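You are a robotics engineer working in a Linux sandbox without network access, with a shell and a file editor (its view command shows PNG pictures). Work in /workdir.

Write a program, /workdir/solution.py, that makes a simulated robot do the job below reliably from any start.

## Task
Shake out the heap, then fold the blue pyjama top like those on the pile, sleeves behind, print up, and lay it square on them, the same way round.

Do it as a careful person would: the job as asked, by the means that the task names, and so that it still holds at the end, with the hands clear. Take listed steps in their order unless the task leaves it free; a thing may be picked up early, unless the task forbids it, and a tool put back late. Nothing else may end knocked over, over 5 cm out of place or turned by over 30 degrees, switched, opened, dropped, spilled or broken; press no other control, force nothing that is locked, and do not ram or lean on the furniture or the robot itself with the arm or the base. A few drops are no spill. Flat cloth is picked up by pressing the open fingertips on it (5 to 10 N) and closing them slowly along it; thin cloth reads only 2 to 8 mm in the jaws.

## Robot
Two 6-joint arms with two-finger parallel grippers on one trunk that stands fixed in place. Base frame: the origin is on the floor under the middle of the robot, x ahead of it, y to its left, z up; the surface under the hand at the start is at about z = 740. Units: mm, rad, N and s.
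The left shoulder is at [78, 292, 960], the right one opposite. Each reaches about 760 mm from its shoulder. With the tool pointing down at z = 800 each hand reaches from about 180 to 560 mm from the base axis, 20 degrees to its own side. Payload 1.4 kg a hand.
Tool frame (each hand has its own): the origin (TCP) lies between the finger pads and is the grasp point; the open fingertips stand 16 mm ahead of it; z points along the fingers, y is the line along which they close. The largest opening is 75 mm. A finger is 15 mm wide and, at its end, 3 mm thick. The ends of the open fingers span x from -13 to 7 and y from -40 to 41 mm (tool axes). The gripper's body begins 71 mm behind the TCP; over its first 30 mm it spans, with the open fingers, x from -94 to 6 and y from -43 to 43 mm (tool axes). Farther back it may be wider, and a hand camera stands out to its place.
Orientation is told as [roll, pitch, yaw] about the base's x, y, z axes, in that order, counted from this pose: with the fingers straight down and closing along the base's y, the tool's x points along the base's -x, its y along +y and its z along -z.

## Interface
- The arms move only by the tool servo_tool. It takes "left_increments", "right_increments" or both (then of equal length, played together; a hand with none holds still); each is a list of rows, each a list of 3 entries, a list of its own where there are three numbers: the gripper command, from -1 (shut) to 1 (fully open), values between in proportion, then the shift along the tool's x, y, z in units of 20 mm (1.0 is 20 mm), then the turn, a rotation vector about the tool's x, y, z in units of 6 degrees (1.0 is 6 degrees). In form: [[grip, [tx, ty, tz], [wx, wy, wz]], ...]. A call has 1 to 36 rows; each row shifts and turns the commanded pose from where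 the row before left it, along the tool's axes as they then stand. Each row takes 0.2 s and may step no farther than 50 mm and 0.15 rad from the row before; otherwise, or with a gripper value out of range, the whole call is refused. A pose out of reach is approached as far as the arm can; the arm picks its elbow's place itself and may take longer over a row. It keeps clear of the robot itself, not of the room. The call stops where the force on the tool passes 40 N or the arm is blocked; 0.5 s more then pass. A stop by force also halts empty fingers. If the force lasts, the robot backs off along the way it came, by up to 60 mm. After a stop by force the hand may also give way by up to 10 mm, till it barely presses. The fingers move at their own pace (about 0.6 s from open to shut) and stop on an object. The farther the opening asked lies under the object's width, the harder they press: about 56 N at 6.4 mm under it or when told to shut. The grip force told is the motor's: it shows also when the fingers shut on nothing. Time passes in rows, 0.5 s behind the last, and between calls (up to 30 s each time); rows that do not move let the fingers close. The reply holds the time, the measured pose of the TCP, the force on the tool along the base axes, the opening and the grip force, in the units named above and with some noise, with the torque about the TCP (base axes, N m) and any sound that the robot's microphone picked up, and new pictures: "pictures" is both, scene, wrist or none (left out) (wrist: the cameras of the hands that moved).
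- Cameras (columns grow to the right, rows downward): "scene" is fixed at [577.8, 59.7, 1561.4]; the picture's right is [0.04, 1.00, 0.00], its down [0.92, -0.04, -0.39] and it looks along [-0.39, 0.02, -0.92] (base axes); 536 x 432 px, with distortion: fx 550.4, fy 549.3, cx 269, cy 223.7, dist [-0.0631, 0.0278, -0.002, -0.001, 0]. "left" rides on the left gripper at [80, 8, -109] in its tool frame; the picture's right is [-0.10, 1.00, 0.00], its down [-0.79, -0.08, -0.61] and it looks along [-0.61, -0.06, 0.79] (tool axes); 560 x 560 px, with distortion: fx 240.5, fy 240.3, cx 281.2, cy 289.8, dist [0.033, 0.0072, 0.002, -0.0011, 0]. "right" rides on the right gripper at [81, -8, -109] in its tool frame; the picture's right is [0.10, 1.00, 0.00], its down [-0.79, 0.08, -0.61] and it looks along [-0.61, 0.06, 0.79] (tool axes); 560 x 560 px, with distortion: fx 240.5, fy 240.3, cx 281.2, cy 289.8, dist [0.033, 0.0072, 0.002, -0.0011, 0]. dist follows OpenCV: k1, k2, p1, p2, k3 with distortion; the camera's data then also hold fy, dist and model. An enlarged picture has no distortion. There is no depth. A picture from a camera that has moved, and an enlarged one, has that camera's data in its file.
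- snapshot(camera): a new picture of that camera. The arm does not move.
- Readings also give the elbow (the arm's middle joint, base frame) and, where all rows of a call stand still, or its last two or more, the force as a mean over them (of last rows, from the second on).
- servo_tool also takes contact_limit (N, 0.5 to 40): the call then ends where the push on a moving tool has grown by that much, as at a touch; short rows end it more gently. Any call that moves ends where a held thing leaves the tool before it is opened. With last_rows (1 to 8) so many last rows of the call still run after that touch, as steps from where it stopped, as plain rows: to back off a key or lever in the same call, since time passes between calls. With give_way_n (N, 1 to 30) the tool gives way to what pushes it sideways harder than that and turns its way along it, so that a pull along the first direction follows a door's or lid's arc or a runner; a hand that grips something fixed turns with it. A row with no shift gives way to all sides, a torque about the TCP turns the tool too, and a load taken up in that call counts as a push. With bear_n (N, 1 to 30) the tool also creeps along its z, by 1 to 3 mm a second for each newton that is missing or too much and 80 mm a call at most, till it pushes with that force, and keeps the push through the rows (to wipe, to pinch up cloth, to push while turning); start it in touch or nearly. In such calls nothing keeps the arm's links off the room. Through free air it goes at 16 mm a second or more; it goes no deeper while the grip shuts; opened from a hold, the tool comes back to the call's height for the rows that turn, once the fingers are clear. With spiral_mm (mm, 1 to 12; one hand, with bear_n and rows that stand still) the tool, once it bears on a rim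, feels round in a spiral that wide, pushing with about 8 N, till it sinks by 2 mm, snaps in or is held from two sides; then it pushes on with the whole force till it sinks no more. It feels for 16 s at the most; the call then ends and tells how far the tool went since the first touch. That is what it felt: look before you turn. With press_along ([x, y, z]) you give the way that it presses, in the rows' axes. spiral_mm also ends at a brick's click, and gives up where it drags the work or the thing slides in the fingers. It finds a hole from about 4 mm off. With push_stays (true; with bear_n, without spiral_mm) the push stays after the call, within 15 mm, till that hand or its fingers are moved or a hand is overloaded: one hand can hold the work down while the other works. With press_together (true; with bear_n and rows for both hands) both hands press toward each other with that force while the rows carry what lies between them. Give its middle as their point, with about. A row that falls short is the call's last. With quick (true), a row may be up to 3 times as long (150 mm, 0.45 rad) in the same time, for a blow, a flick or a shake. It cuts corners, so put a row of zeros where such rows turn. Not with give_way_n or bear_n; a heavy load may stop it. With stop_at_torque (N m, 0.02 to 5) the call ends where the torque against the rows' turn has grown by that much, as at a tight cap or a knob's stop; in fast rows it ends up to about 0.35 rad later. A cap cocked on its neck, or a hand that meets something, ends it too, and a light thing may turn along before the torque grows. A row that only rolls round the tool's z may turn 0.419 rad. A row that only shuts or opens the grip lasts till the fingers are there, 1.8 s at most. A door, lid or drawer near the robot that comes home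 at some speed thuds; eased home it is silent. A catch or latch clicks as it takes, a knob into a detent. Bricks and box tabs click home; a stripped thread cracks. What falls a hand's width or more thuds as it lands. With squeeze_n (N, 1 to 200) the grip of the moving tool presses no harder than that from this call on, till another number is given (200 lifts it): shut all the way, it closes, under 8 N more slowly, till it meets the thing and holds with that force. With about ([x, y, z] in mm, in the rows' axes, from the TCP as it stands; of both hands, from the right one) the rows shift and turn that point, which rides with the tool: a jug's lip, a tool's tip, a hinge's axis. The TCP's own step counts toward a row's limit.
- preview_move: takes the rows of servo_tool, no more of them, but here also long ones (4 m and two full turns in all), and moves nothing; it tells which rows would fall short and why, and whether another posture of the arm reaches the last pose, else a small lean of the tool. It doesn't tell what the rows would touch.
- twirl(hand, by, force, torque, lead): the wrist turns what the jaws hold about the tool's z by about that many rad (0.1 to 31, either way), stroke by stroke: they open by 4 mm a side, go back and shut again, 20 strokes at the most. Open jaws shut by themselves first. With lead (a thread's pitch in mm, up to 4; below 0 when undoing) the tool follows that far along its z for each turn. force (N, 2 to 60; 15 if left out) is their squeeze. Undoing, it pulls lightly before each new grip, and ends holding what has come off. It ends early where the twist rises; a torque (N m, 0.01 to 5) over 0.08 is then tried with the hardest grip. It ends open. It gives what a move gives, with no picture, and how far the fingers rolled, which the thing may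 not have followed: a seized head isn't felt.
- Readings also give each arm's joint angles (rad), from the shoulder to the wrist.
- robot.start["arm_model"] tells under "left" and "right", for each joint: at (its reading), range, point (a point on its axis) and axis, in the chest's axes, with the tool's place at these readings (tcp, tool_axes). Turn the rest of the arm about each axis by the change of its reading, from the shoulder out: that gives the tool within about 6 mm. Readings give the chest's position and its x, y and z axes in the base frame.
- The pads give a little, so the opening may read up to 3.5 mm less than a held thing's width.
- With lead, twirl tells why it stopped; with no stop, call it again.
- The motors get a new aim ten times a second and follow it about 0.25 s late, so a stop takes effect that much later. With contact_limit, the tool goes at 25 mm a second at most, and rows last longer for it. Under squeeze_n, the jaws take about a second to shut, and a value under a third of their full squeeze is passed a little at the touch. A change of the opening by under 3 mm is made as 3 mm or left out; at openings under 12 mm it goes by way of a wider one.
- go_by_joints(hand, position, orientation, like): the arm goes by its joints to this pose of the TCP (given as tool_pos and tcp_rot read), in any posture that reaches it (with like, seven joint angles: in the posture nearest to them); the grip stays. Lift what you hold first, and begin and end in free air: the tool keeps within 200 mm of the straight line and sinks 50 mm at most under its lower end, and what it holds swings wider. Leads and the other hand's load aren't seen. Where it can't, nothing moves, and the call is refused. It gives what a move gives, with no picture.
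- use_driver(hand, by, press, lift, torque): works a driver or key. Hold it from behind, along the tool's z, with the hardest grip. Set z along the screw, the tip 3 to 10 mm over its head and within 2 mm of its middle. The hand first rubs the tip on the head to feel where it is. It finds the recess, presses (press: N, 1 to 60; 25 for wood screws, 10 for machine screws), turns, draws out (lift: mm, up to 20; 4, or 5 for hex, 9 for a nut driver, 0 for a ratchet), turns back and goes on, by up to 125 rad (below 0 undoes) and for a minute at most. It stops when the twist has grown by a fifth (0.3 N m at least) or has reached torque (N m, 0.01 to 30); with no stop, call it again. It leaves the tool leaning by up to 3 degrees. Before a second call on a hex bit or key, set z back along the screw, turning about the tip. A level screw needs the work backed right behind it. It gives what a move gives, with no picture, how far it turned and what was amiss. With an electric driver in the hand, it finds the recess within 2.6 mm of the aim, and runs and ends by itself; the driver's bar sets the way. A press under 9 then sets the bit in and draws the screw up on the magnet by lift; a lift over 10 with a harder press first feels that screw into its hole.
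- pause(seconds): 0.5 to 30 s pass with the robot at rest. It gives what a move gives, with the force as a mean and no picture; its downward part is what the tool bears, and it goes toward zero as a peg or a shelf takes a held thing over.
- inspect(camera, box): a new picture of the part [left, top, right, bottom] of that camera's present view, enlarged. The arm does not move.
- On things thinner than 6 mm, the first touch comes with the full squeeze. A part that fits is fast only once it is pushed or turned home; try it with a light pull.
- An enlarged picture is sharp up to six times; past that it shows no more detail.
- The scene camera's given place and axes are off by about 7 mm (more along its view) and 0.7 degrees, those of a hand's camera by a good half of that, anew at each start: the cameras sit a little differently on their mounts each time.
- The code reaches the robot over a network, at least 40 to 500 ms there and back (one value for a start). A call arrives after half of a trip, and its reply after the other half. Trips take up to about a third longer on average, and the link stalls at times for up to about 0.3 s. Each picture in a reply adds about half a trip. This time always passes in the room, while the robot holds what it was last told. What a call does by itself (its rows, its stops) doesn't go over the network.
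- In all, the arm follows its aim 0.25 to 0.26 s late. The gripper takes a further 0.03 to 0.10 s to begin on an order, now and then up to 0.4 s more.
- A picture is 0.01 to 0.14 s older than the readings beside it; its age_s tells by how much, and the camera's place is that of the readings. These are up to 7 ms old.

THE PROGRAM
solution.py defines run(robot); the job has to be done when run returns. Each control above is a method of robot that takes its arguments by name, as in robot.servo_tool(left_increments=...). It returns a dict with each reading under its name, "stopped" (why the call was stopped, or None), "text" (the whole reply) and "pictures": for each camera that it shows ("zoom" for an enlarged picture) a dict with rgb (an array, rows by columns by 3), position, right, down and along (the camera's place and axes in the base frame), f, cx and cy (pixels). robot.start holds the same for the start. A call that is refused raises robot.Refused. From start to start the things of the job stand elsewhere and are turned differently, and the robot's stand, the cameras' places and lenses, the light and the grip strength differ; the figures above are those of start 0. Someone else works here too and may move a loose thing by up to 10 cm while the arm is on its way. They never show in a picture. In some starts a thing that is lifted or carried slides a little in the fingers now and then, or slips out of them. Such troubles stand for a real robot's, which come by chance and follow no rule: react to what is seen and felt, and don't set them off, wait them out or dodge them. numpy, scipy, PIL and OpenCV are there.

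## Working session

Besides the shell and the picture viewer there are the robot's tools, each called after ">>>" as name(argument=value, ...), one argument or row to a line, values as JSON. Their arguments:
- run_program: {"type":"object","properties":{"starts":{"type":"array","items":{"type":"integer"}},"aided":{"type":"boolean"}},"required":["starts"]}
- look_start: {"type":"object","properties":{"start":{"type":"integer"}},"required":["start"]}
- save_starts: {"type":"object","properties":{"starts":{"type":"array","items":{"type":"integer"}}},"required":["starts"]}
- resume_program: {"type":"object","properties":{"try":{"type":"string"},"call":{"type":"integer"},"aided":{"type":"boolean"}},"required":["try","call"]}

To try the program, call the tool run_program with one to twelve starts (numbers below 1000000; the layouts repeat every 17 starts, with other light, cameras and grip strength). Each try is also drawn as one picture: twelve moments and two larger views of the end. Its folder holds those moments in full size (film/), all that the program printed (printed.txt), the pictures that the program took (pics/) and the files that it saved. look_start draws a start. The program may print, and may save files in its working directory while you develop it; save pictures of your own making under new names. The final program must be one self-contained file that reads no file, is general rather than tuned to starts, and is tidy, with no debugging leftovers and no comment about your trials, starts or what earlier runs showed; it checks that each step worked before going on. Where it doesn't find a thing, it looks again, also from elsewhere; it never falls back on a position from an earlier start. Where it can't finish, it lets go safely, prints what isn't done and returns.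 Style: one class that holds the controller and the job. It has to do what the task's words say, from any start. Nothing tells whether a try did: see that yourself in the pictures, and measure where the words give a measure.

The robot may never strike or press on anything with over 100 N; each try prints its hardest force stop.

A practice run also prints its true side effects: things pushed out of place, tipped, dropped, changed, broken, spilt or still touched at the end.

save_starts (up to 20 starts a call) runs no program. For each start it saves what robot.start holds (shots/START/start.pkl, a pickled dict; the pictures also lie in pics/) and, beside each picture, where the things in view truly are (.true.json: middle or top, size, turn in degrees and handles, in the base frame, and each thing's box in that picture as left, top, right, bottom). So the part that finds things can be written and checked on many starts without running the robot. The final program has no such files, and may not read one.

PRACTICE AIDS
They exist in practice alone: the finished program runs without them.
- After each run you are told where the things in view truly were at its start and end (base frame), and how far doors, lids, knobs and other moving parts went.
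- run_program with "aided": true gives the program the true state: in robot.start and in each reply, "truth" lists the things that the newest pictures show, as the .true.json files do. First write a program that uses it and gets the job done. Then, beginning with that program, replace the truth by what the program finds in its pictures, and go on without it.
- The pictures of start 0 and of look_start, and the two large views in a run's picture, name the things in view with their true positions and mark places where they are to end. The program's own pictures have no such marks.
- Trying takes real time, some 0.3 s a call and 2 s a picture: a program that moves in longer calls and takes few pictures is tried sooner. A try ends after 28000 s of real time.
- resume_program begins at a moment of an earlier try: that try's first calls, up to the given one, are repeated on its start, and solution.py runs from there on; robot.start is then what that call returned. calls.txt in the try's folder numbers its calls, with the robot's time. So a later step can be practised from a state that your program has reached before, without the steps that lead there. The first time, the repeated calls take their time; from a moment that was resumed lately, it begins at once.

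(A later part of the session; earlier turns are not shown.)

```bash
cd /workdir && ls && wc -l dev/[a-z]_*.py && cat dev/mk.sh && cat dev/exp16.py && cat dev/z_dev.py
```

```text
dev
log.txt
old
pics
runs
shots
solution.py
start0
tmp
  252 dev/a_geom.py
  200 dev/b_arm.py
  164 dev/c_eye.py
   95 dev/d_map.py
  130 dev/e_hand.py
  153 dev/f_room.py
  192 dev/g_pile.py
  221 dev/h_job.py
   55 dev/z_dev.py
 1462 total
#!/bin/bash
cd /workdir; cat dev/[a-y]_*.py dev/z_dev.py dev/$1.py > solution.py; python3 -c "import ast;ast.parse(open('solution.py').read())"
PUSH = True
class Exp(Dev):
    def return_pile(s, covered):
        if PUSH or not covered: super().return_pile(covered)
VAR = {}

import os, time, pickle
np.set_printoptions(precision=1, suppress=True, linewidth=200, legacy='1.25')
KNOWN = ['t', 'chest position', 'chest axes', 'stops so far'] + [h + '_' + k for h in HANDS for k in ('tool_pos', 'tcp_rot', 'ft_force', 'moment', 'finger_gap', 'gripper_force', 'joint angles', 'elbow', 'mean force')]
class Dev(TopFolder):
    def __init__(s, robot):
        s.logf = open('log.txt', 'w'); s.t0 = time.time(); s.nd = 0; s.seen = {}; s.track = []
        s.N = int(os.getcwd().split('start')[-1].split('_')[0])
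        super().__init__(robot)
    def log(s, *a):
        s.logf.write(' '.join(str(x) for x in a) + '\n'); s.logf.flush()
    note = log
    def play(s, paths, **kw):
        ok = super().play(paths, **kw); L = s.reply
        for t in L.get('truth', []): s.seen[next((k for k in ('blue', 'orange', 'green') if k in t['name']), 'x')] = t
        if len(next(iter(paths.values()))) <= 36:
            s.log('t %.1f real %d' % (L['t'], time.time() - s.t0), [l for l in L['text'].split('\n') if l.split(':')[0] not in KNOWN and 'joints allow' not in l] or '',
              *['| %s %s e%s F%s g%s' % (h[0], np.round(p[-1][0]).astype(int), np.round(s.pose(h)[0] - p[-1][0]).astype(int), np.round(L[h+'_ft_force']).astype(int), L[h+'_finger_gap']) for h, p in paths.items()])
        return ok
    def dump(s, name, views, F, **extra):
        s.nd += 1; views = [dict({k: x for k, x in v.items() if k != 'masks'}, rgb=v['rgb'].astype(np.float16)) for v in views]
        state = {k: (('F', v.origin, v.heading) if isinstance(v, Frame) else v) for k, v in s.__dict__.items() if k not in ('robot', 'logf', 'reply', 'views', 'down', 'pushes_home')}
        pickle.dump(dict(state=state, views=views, truth=dict(s.seen), frame=(F.origin, F.heading), **extra), open('%02d_%s.pkl' % (s.nd, name), 'wb'))
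    def true(s, key='orange'):
        t = s.seen.get(key); return t and Frame(t['centre'], t['yaw'] + 90)
    def shake_out(s, *a, **k):
        r = super().shake_out(*a, **k); s.dump('flap', r.views, s.spread_at); return r
    def see_top(s, guess, at, z):
        O, F = super().see_top(guess, at, z); s.dump('flat' if at > 150 else 'hem', O.views, F or guess); t = s.seen.get('blue')
        if t and F: s.log('TRUE neck', F.st(np.array(t['neck'])).round(), 'own', F.st(np.array(t['own_corners'])).round().astype(int).tolist(), 'top', t['top_z'])
        return O, F
    def cuffs(s, O, *a):
        r = super().cuffs(O, *a); s.dump('cuffs', O.views, Frame(r.mean(0), 0).moved(-210, 0), ends=r); s.log('cuffs', r.round().tolist()); return r
    def look_down(s, *a, **k):
        s.down = super().look_down(*a, **k); return s.down
    def see_pile(s, near, covered=False, hand='right'):
        try: Q = super().see_pile(near, covered, hand)
        except Unfinished: s.dump('pile', [s.down] if hasattr(s, 'down') else [], near.moved(114.5, 0, 180)); raise
        T, G = s.true(), s.true('green'); s.dump('push' if covered else 'pile', [s.down], (T or Q).moved(114.5, 0, 180))
        if T and G: s.log('PILE', hand, 'true', T.origin, T.heading, 'seen', T.st(Q.origin), round(wrap(Q.heading - T.heading)), 'green', T.st(G.origin), G.heading - T.heading)
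        if covered: s.score('score')
        if T and G: s.track.append((getattr(s, 'last_push', None), np.r_[T.origin, T.heading], np.r_[G.origin, G.heading], np.r_[Q.origin, Q.heading])); s.last_push = None; pickle.dump(s.track, open('track.pkl', 'wb'))
        return Q
    def score(s, tag):
        t, Q = s.seen.get('blue'), s.true()
        if t and Q: s.log(tag, 'corners', Q.st(np.array(t['corners'])).round().astype(int).tolist(), 'neck', Q.st(np.array(t['neck'])).round(), 'top', t['top_z'], 'own', Q.st(np.array(t['own_corners'])).round().astype(int).tolist())
    def inspect_result(s):
        r = super().inspect_result(); s.dump('end', [s.down], s.pile.moved(114.5, 0, 180)); s.score('SCORE'); return r
    def plan_layout(s):
        super().plan_layout(); s.log('LAYOUT', *[(F.origin.round(), round(F.heading)) for F in (s.home, s.spread_at.moved(500, 0), s.halve_at.moved(114, 0), s.pile_at)], [int(t[1]) for t in s.table])
def run(robot):
    s = Exp(robot); V = VAR.get(s.N, {}); s.log(s.N, V); globals().update(V)
    try: s.work()
    except Exception as e:
        import traceback; s.log('EXC', repr(e)[:200], [(f.name, f.lineno) for f in traceback.extract_tb(e.__traceback__)])
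```

```bash
cd /workdir && cat dev/a_geom.py dev/b_arm.py
```

```text
"""Shakes out a crumpled pyjama top, folds it and lays it on the pile of folded ones.

Units are mm, degrees and N, in the robot's base frame. A pose is (position, rotation matrix) of a
hand's TCP. On the garment, s runs from the collar to the hem and t across it from its middle.
"""
import contextlib
import itertools
from collections import namedtuple

import cv2
import numpy as np
from scipy import ndimage
from scipy.optimize import least_squares
from scipy.spatial.transform import Rotation

HANDS = ("left", "right")
TABLE_Z = 740.0
PILE_Z = 782.0
PILE_HALF = np.array([114.5, 94.5])
PILE_GYRATION = 77.0  # of its friction on the table
PUSH_LEAN, PUSH_Z, PUSH_STEP, PUSH_GAIN, PUSH_GRIP = 6, 750.5, 16, 0.4, 0.77
PUSH_EFFORT = {"left": 2.5, "right": 1.0}
MOON = np.array([165.0, -10.0])  # (s, t) of the middle of the print's moon
# The print as discs (s and t from there, radius): the moon, the bite out of it, and the stars.
PRINT_DISCS = [(-8.8, 11.2, 39.8), (-24.1, 30.3, 33.1), (-27, 37, 8), (-32, -46, 5), (10, 67, 5), (38, -31, 5), (42, 41, 5)]
# Poses (radius, azimuth, z, tilt, spin) of the left and right hand from which the room is first seen.
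SURVEY = [((330, 8, 1030, 12, 30), (330, -10, 1030, 12, -30)), ((380, -35, 1060, 23, -30), (320, -55, 1060, 15, 30)),
          ((220, -25, 1110, 32), (220, 25, 1110, 32))]
PARKED = (230, 0, 1090, 25)
# Ways (s, height, tilt) along which the hands lay the top down: by its cuffs, by its hem, and by its middle.
CUFF_LAY = [(660, 350, 60), (640, 295, 55), (545, 185, 40), (430, 75, 20), (345, 15, 5)]
HEM_LAY = [(715, 455, 70), (690, 415, 65), (600, 320, 55), (500, 215, 45), (400, 110, 30), (312, 14, 10)]
HALF_LAY = [(290, 250, 35), (275, 190, 35), (180, 160, 35), (100, 105, 35), (45, 50, 40), (10, 12, 45)]
LAY_SHEAR, LAY_REST = 0.09, 6
PILE_LAY = [(-67, 311, 30), (8, 256, 35), (106, 202, 45), (79, 198, 45), (33, 132, 40), (-9, 80, 40), (-51, 36, 45), (-79, 14, 45)]
LINE_GAP, LINE_FORCE, HALF_TWIST = 4.0, 8.0, 12
CUFF_INSETS, CUFF_CLOSING, CUFF_OPENING, CUFF_SPIN, CUFF_REACH = [(-10, 0), (12, -12)], 48, 30, 30, 645
HEM_INSET, HEM_CLOSING, HEM_OPENING, HEM_TAUT = (4, 20), 0, 32, 10
HALF_LENGTH, MID_SKEW, MID_INSET, MID_OPENING, MID_TAUT = 221, -1.0, 20, 44, 15
SIDE_FOLD, SHOULDER_INSET, FOLD_INSET, LINE_OPENING, LINE_TAUT, LAY_FORWARD, OFFSET_GAIN = 86, 20, 18, 44, 15, 18, 0.65
UP = np.array([0.0, 0.0, 1.0])
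FINGERS_DOWN = np.diag([-1.0, 1.0, -1.0])
FINGERTIPS = np.array([-3.0, 0.0, 16.0])
FINGER_SLANTS = np.array([[22.0, 12.0], [22.0, -12.0], [0.0, 15.0], [0.0, -15.0]])  # of the shut fingers' edges, about y and x
OPEN_TIP = np.array([5.1, 39.6, 16.0])
CAMERA = np.array([80.0, 0.0, -109.0])
WRIST_TO_TCP = np.array([44.0, 0.0, 166.3])
ARM_BASE = {"left": np.array([60.0, 300.0, 960.0]), "right": np.array([60.0, -300.0, 960.0])}
SHOULDER, UPPER_ARM, FOREARM, FOREARM_BEND, WRIST = 20.0, 264.0, 252.24, 0.24018, 73.9
JOINT_MIN = np.array([-2.58, -1.535, 0.6, -1.535, 0.035, -2.059])
JOINT_MAX = np.array([2.58, 2.059, 3.054, 1.535, 3.106, 2.059])
JOINT_LAG = np.array([4.5, 15, 12, 12, 9.5, 8.3]) / 1000  # how far friction makes a joint trail its command
JOINT_SAG = np.array([0, -2, 7, -1, 0, 0]) / 1000
ARM_STIFFNESS = 65000.0  # N/mm downward, times the square of the reach
BODY = np.array([165.0, 432.0, 850.0])  # the front, side and top of the box that the robot stands on
KEEP_OUT = np.array([262.0, 494.0])  # fingertips near the table hardly get inside this box round the robot
# Spheres that wrap an arm: link (upper arm, forearm, wrist, tool), x and z on it, radius, and how far the centre
# stays from the robot's body and from the table.
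SPHERE_LINK, SPHERE_X, SPHERE_Z, SPHERE_RADIUS, BODY_GAP, TABLE_GAP = np.array([
    [0, 190, 0, 40, 60, 0], [0, 266, 0, 55, 60, 0], [1, 68, 43, 52, 60, 50], [1, 122, 34, 38, 60, 50],
    [1, 184, 12, 33, 60, 50], [1, 256, 0, 42, 60, 60], [2, 0, -78, 38, 55, 60], [2, 50, -82, 35, 55, 40],
    [2, 90, -88, 29, 55, 40], [3, -44, -130, 42, 65, 60], [3, -44, -90, 52, 80, 55], [3, -28, -55, 42, 74, 38],
    [3, -10, -25, 26, 54, 15], [3, 0, 0, 20, 44, -99], [3, 25, -115, 18, 34, 25], [3, 80, -109, 22, 34, 26]]).T


def turn(axis, degrees):
    """Rotation matrix about the x (0), y (1) or z (2) axis."""
    c, s = np.cos(np.radians(degrees)), np.sin(np.radians(degrees))
    i, j = (axis + 1) % 3, (axis + 2) % 3
    matrix = np.eye(3)
    matrix[i, i], matrix[i, j], matrix[j, i], matrix[j, j] = c, -s, s, c
    return matrix


def from_rotvec(vector):
    return Rotation.from_rotvec(vector).as_matrix()


def to_rotvec(matrix):
    return Rotation.from_matrix(matrix).as_rotvec()


def unit(degrees):
    return np.stack([np.cos(np.radians(degrees)), np.sin(np.radians(degrees))], axis=-1)


def bearing(vector):
    return np.degrees(np.arctan2(np.asarray(vector)[..., 1], np.asarray(vector)[..., 0]))


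def wrap(degrees, period=360.0):
    return (degrees + period / 2) % period - period / 2


def at_height(xy, z):
    return np.array([xy[0], xy[1], z], float)


def attitude(heading, tilt, spin=0.0):
    """Fingers that lean by tilt toward the heading; at no spin they close across the heading."""
    return turn(2, heading) @ turn(1, -tilt) @ turn(2, spin) @ FINGERS_DOWN


def joints_for(hand, pose):
    """Joint angles (rad) that give a pose; where the arm is too short, the elbow's lies far beyond its range."""
    position, rotation = pose[:2]
    wrist = position - rotation @ WRIST_TO_TCP - ARM_BASE[hand]
    pan = np.arctan2(wrist[1], wrist[0])
    into_plane = turn(2, -np.degrees(pan))
    fingers, wrist = into_plane @ rotation[:, 2], into_plane @ wrist
    side, pitch = np.arcsin(np.clip(fingers[1], -1, 1)), np.arctan2(fingers[0], -fingers[2])
    u, v = wrist[0] - SHOULDER - WRIST * np.sin(pitch), wrist[2] + WRIST * np.cos(pitch)
    span = np.hypot(u, v)
    cosine = (UPPER_ARM ** 2 + span ** 2 - FOREARM ** 2) / (2 * UPPER_ARM * span)
    upper = np.arctan2(v, u) + np.arccos(np.clip(cosine, -1, 1))
    fore = np.arctan2(v - UPPER_ARM * np.sin(upper), u - UPPER_ARM * np.cos(upper)) - FOREARM_BEND
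    lacking = max(span - UPPER_ARM - FOREARM, 0) / 50
    roll = (turn(1, -np.degrees(pitch)) @ turn(0, np.degrees(side))).T @ into_plane @ rotation @ FINGERS_DOWN
    return np.array([pan, np.pi / 2 - upper, upper - fore - lacking, np.pi / 2 + fore - pitch, np.pi / 2 + side,
                     np.arctan2(roll[1, 0], roll[0, 0])])


def pose_for(hand, joints):
    upper = np.pi / 2 - joints[1]
    fore = upper - joints[2] + FOREARM_BEND
    pitch = np.pi - joints[1] - joints[2] - joints[3]
    wrist = np.array([SHOULDER + UPPER_ARM * np.cos(upper) + FOREARM * np.cos(fore) + WRIST * np.sin(pitch), 0.0,
                      UPPER_ARM * np.sin(upper) + FOREARM * np.sin(fore) - WRIST * np.cos(pitch)])
    pan = turn(2, np.degrees(joints[0]))
    rotation = (pan @ turn(1, -np.degrees(pitch)) @ turn(0, np.degrees(joints[4]) - 90)
                @ turn(2, np.degrees(joints[5])) @ FINGERS_DOWN)
    return ARM_BASE[hand] + pan @ wrist + rotation @ WRIST_TO_TCP, rotation


def spheres(hand, pose, joints):
    """Centres of the spheres that wrap an arm."""
    upper = np.pi / 2 - joints[1]
    slopes = np.exp(1j * np.array([upper, upper - joints[2] + FOREARM_BEND, np.pi - joints[1:4].sum()]))
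    starts = SHOULDER + np.cumsum([0, UPPER_ARM * slopes[0], FOREARM * slopes[1]])
    on_arm = SPHERE_LINK < 3
    link = SPHERE_LINK[on_arm]
    flat = starts[link] + slopes[link] * (SPHERE_X + 1j * SPHERE_Z)[on_arm]
    arm = ARM_BASE[hand] + np.array([flat.real * np.cos(joints[0]), flat.real * np.sin(joints[0]), flat.imag]).T
    return np.vstack([arm, pose[0] + np.array([SPHERE_X, SPHERE_Z]).T[~on_arm] @ pose[1][:, ::2].T])


def sphere_gaps(left, right):
    return np.linalg.norm(left[:, None] - right, axis=2) - SPHERE_RADIUS[:, None] - SPHERE_RADIUS


def gap_between(poses):
    """The free space between the two arms at {hand: pose}."""
    return float(sphere_gaps(*(spheres(hand, poses[hand], joints_for(hand, poses[hand])) for hand in HANDS)).min())


def tips_of(pose):
    return pose[0] + pose[1] @ FINGERTIPS


def on_tips(point, rotation):
    """The pose whose lowest fingertip edge is at a point."""
    return np.array(point, float) - rotation @ FINGERTIPS + UP * 9 * abs(rotation[2, 0]), rotation


def raised(pose, height):
    return pose[0] + UP * height, pose[1]


def backed(pose, distance):
    return pose[0] - distance * pose[1][:, 2], pose[1]


def azimuth(hand, point):
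    return bearing(np.asarray(point)[..., :2] - ARM_BASE[hand][:2])


def radial_pose(hand, radius, azimuth, z, tilt, spin=0.0):
    return at_height(ARM_BASE[hand][:2] + radius * unit(azimuth), z), attitude(azimuth, tilt, spin)


def off_box(points, half):
    """How far points lie outside a box round the origin."""
    beyond = np.abs(points) - half
    return np.linalg.norm(np.maximum(beyond, 0), axis=-1) + np.minimum(beyond.max(axis=-1), 0)


def hardship(value, easy, utmost):
    """A cost that begins where a value passes what is easy, and grows steeply beyond the utmost."""
    share = np.maximum((value - easy) / (utmost - easy), 0)
    return 4 * share ** 2 + 6 * share ** 4


def print_pattern():
    """Weights, on cells of 2 mm round the moon's middle, of where the print lies."""
    cells = np.moveaxis(np.mgrid[-80:81:2, -80:81:2], 0, -1)
    outer, inner, *stars = (np.clip((radius - np.linalg.norm(cells - (s, t), axis=2)) / 3 + 0.5, 0, 1)
                            for s, t, radius in PRINT_DISCS)
    pattern = np.maximum(outer - inner, 0) + 1.5 * sum(stars)
    return (pattern / pattern.sum()).astype(np.float32)


def box_pattern(half):
    """Weights, on cells of 2 mm, of a rectangle's rim: positive inside its edges and negative outside."""
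    outside = (np.abs(np.moveaxis(np.mgrid[-180:181:2, -180:181:2], 0, -1)) - half).max(axis=2)
    pattern = -np.tanh(outside / 3) * (np.abs(outside) < 26)
    return (pattern / np.abs(pattern).sum()).astype(np.float32)


Outline = namedtuple("Outline", "grid mask z views")  # the cells at height z that the top covers in some views


class Unfinished(Exception):
    """The job cannot go on; the message tells why."""


class Setback(Exception):
    """A step did not work, and the top has to be spread out anew; the message tells why."""


class Frame:
    """Plane coordinates (s, t) with their origin and the heading of s in the base frame, and a grid on them."""

    def __init__(self, origin, heading, s_range=(-400, 400), t_range=(-400, 400), cell=2.0):
        self.origin, self.heading, self.cell = np.array(origin[:2], float), heading, cell
        self.s, self.t = np.arange(*s_range, cell), np.arange(*t_range, cell)
        self.shape = len(self.s), len(self.t)

    def xy(self, s, t):
        return self.origin + np.multiply.outer(s, unit(self.heading)) + np.multiply.outer(t, unit(self.heading + 90))

    def st(self, xy):
        return (np.asarray(xy)[..., :2] - self.origin) @ np.array([unit(self.heading), unit(self.heading + 90)]).T

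    def moved(self, s, t, degrees=0.0):
        return Frame(self.xy(s, t), self.heading + degrees)

    def offset_of(self, other):
        """How far another frame lies from this one, and by how many degrees it is turned."""
        return np.linalg.norm(other.origin - self.origin), abs(wrap(other.heading - self.heading))

    def grid(self, s_range, t_range, cell=2.0):
        return Frame(self.origin, self.heading, s_range, t_range, cell)

    def points(self, z):
        return np.dstack([self.xy(*np.meshgrid(self.s, self.t, indexing="ij")), np.full(self.shape, z)])

    def cells(self, mask):
        """The (s, t) of a mask's cells."""
        return np.c_[self.s[rows], self.t[columns]]




class TopFolder:
    """The controller of both arms and their cameras, and the folding job."""

    def __init__(self, robot):
        self.robot = robot
        self.reply = robot.start
        self.wrist_error = {hand: np.zeros(6) for hand in HANDS}
        self.mount_error = {hand: np.zeros(3) for hand in HANDS}
        self.seat_error = {hand: np.zeros(3) for hand in HANDS}
        self.opening = {hand: float(self.reply[hand + "_finger_gap"]) for hand in HANDS}
        self.sent = {hand: self.read_pose(hand) for hand in HANDS}
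        self.adrift = set()
        self.white, self.print_offsets = {}, {}
        self.room_yaw = None
        self.table = None
        self.home = self.pile = self.pushes_home = None
        self.spread_at = self.halve_at = self.pile_at = None

    # ------------------------------------------------------------------ postures

    def read_pose(self, hand):
        rotation = Rotation.from_euler("xyz", self.reply[hand + "_tcp_rot"]).as_matrix() @ FINGERS_DOWN
        return np.array(self.reply[hand + "_tool_pos"], float), rotation

    def shifted(self, hand, pose, sign):
        """Turns a pose as read into the true one (sign 1), or a true one into its reading (sign -1)."""
        joints = joints_for(hand, pose)
        return pose_for(hand, joints + sign * self.wrist_error[hand]) if joints[2] > FOREARM_BEND else pose[:2]

    def pose(self, hand):
        return self.shifted(hand, self.read_pose(hand), 1)

    def aim(self, hand):
        return self.shifted(hand, self.sent[hand], 1)

    def strains(self, poses, pile=None):
        """By how much poses (about mm) pass the margins kept from the joints' ends, the robot, the table and a pile.

        The second result tells how far the two arms come inside the margin between them.
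        """
        own, centres = [], {}
        for hand, pose in poses.items():
            joints = joints_for(hand, pose)
            centres[hand] = places = spheres(hand, pose, joints)
            joints = joints - self.wrist_error[hand]
            below = TABLE_GAP + TABLE_Z - places[:, 2]
            own += [(0.1 - np.minimum(joints - JOINT_MIN, JOINT_MAX - joints)) * 120, BODY_GAP - off_box(places, BODY),
                    105 - np.linalg.norm(places - ARM_BASE[hand], axis=1), below]
            if pile:
                own.append(np.minimum(below + PILE_Z - TABLE_Z, SPHERE_RADIUS - off_box(pile.st(places), PILE_HALF)))
        mutual = 45 - sphere_gaps(centres["left"], centres["right"]).min(axis=1) if len(poses) == 2 else np.zeros(1)
        return np.maximum(np.concatenate(own), 0), np.maximum(mutual, 0)

    def arranged(self, points, wishes, guesses=None, twist=15.0, lean=25.0, level=1.0, pile=None, rises=(0,)):
        """Poses with the fingertips at points that fit the arms, turned as near to the wished rotations as can be.

        twist and lean tell by how many degrees they may readily differ; level, how far (sine) the closing line may
        slope. Gives the cost and the poses; the cost is infinite where they do not fit.
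        """
        hands, guesses = list(points), guesses or wishes

        def poses_of(values):
            return {hand: on_tips(points[hand], from_rotvec(values[3 * index:][:3]) @ guesses[hand])
                    for index, hand in enumerate(hands)}

        def misfit(values):
            poses = poses_of(values)
            parts = [values / 1.2]
            for rise in rises:
                own, mutual = self.strains({hand: raised(pose, rise) for hand, pose in poses.items()}, pile)
                parts += [own, mutual / 8]
            for hand, (_, rotation) in poses.items():
                turned = wrap(bearing(rotation[:, 1]) - bearing(wishes[hand][:, 1]))
                parts += [[turned / twist, rotation[2, 1] / level], (rotation - wishes[hand])[:, 2] / np.radians(lean)]
            return np.concatenate(parts)

        fit = least_squares(misfit, np.zeros(3 * len(hands)), x_scale=0.3, ftol=1e-3, xtol=1e-3, max_nfev=40)
        poses = poses_of(fit.x)
        own, mutual = self.strains(poses, pile)
        return (fit.cost if own.max() < 7 and mutual.max() < 38 else np.inf), poses

    def fitted(self, points, wishes, guesses=None, twist=15.0):
        """As arranged, but the hands turn farther from the wished rotations where nothing else fits."""
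        for slack, start in ((1, guesses), (3, guesses), (3, {hand: attitude(azimuth(hand, points[hand]), 15) for hand in points})):
            cost, poses = self.arranged(points, wishes, start, twist * slack, 25 * slack)
            if np.isfinite(cost):
                return poses
        raise Unfinished("a place is out of the arms' reach")

    def eased(self, hand, pose):
        """The pose, leant and turned as far as the arm needs to fit."""
        if self.strains({hand: pose})[0].max() < 7:
            return pose
        return self.fitted({hand: tips_of(pose) - UP * 9 * abs(pose[1][2, 0])}, {hand: pose[1]})[hand]

    # ------------------------------------------------------------------ moves

    def play(self, paths, **options):
        """Plays lists of (position, rotation, opening), one entry a row; tells whether all of it was done."""
        count = len(next(iter(paths.values())))
        if count > 36:
            return (self.play({hand: path[:count // 2] for hand, path in paths.items()}, **options)
                    and self.play({hand: path[count // 2:] for hand, path in paths.items()}, **options))
        ends, rows = {}, {}
        for hand, path in paths.items():
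            position, rotation = self.sent[hand]
            rows[hand + "_increments"] = steps = []
            for entry in path:
                next_position, next_rotation = self.shifted(hand, entry, -1)
                steps.append([float(np.clip(entry[2] / 37.5 - 1, -1, 1)),
                              (rotation.T @ (next_position - position) / 20).tolist(),
                              (to_rotvec(rotation.T @ next_rotation) / np.radians(6)).tolist()])
                position, rotation = next_position, next_rotation
            ends[hand] = position, rotation
        self.reply = self.robot.servo_tool(**rows, **options)
        self.sent.update(ends)
        for hand, path in paths.items():
            self.opening[hand] = path[-1][2]
            if self.reply["stopped"] or hand + " hand out of reach" in self.reply["text"]:
                self.sent[hand] = self.read_pose(hand)
                self.adrift.add(hand)
        return not self.reply["stopped"] and all(np.linalg.norm(self.sent[hand][0] - ends[hand][0]) < 25 for hand in paths)

    def regain(self, hand):
        """Sets a hand's commanded pose anew, which is known only roughly once a move has been cut short."""
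        position, rotation = self.sent[hand]
        with contextlib.suppress(self.robot.Refused):
            self.reply = self.robot.go_by_joints(
                hand=hand, position=position.tolist(), like=list(self.reply[hand + "_joint angles"]),
                orientation=Rotation.from_matrix(rotation @ FINGERS_DOWN).as_euler("xyz").tolist())
            self.adrift.remove(hand)

    @staticmethod
    def between(hand, start, end, count, by_joints):
        shares = np.arange(1, count + 1) / count
        if by_joints:
            first, last = joints_for(hand, start), joints_for(hand, end)
            return [pose_for(hand, first + (last - first) * share) for share in shares]
        twist = to_rotvec(start[1].T @ end[1])
        return [(start[0] + (end[0] - start[0]) * share, start[1] @ from_rotvec(twist * share)) for share in shares]

    def rows_through(self, ways, step, by_joints=False, max_turn=0.135):
        """Cuts equally long lists of poses into rows that the hands can play together."""
        paths = {hand: [] for hand in ways}
        here = {hand: self.aim(hand) for hand in ways}
        for index in range(len(next(iter(ways.values())))):
            count = 1
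            while True:
                legs = {hand: self.between(hand, here[hand], ways[hand][index], count, by_joints) for hand in ways}
                need = max(max(np.linalg.norm(b[0] - a[0]) / step, np.linalg.norm(to_rotvec(a[1].T @ b[1])) / max_turn)
                           for hand, leg in legs.items() for a, b in zip([here[hand]] + leg, leg))
                if need <= 1:
                    break
                if count > 100:
                    raise Unfinished("there is no smooth way to a pose")
                count = max(count + 1, int(count * need))
            for hand, leg in legs.items():
                paths[hand] += [pose + (self.opening[hand],) for pose in leg]
                here[hand] = leg[-1]
        return paths

    def move(self, ways, step=45.0, by_joints=False, settle=0, **options):
        """Moves hands through poses ({hand: pose or list of poses}), then rests for some rows."""
        ways = {hand: [self.eased(hand, pose) for pose in (way if isinstance(way, list) else [way])]
                for hand, way in ways.items()}
        paths = self.rows_through(ways, step, by_joints, 0.4 if options.get("quick") else 0.135)
        return self.play({hand: path + path[-1:] * settle for hand, path in paths.items()}, **options)

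    def least_gap(self, paths):
        """The least free space between the arms along paths; a hand that has none stands still."""
        count = len(next(iter(paths.values())))
        return min(gap_between({hand: paths[hand][row] if hand in paths else self.aim(hand) for hand in HANDS})
                   for row in range(count))

    def travel(self, poses, **options):
        """Moves free hands to poses by their joints: together, or one after the other where that is safer."""
        for hand in self.adrift & set(poses):
            if self.sent[hand][0][2] > TABLE_Z + 80:
                self.regain(hand)
        ways = {hand: [self.eased(hand, pose)] for hand, pose in poses.items()}
        if len(poses) == 2:
            plans = [ways]
            for first, second in (HANDS, HANDS[::-1]):
                here, there = {hand: [self.aim(hand)] for hand in HANDS}, [radial_pose(second, *PARKED)]
                plans += [{first: ways[first] * 2, second: here[second] + ways[second]},
                          {first: here[first] + ways[first] * 2, second: there * 2 + ways[second]}]
            ways = max(plans, key=lambda plan: min(self.least_gap(self.rows_through(plan, 45, True)), 45) - 6 * len(plan["left"]))
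        return self.move(ways, by_joints=True, settle=1, **options)

    def jaws(self, hands, opening):
        return self.play({hand: [self.aim(hand) + (opening,)] for hand in hands})

    def holds(self, hand):
        return self.opening[hand] == 0 and 0.7 < self.reply[hand + "_finger_gap"] < 20

    def park(self, hand):
        self.travel({hand: radial_pose(hand, *PARKED)})
```

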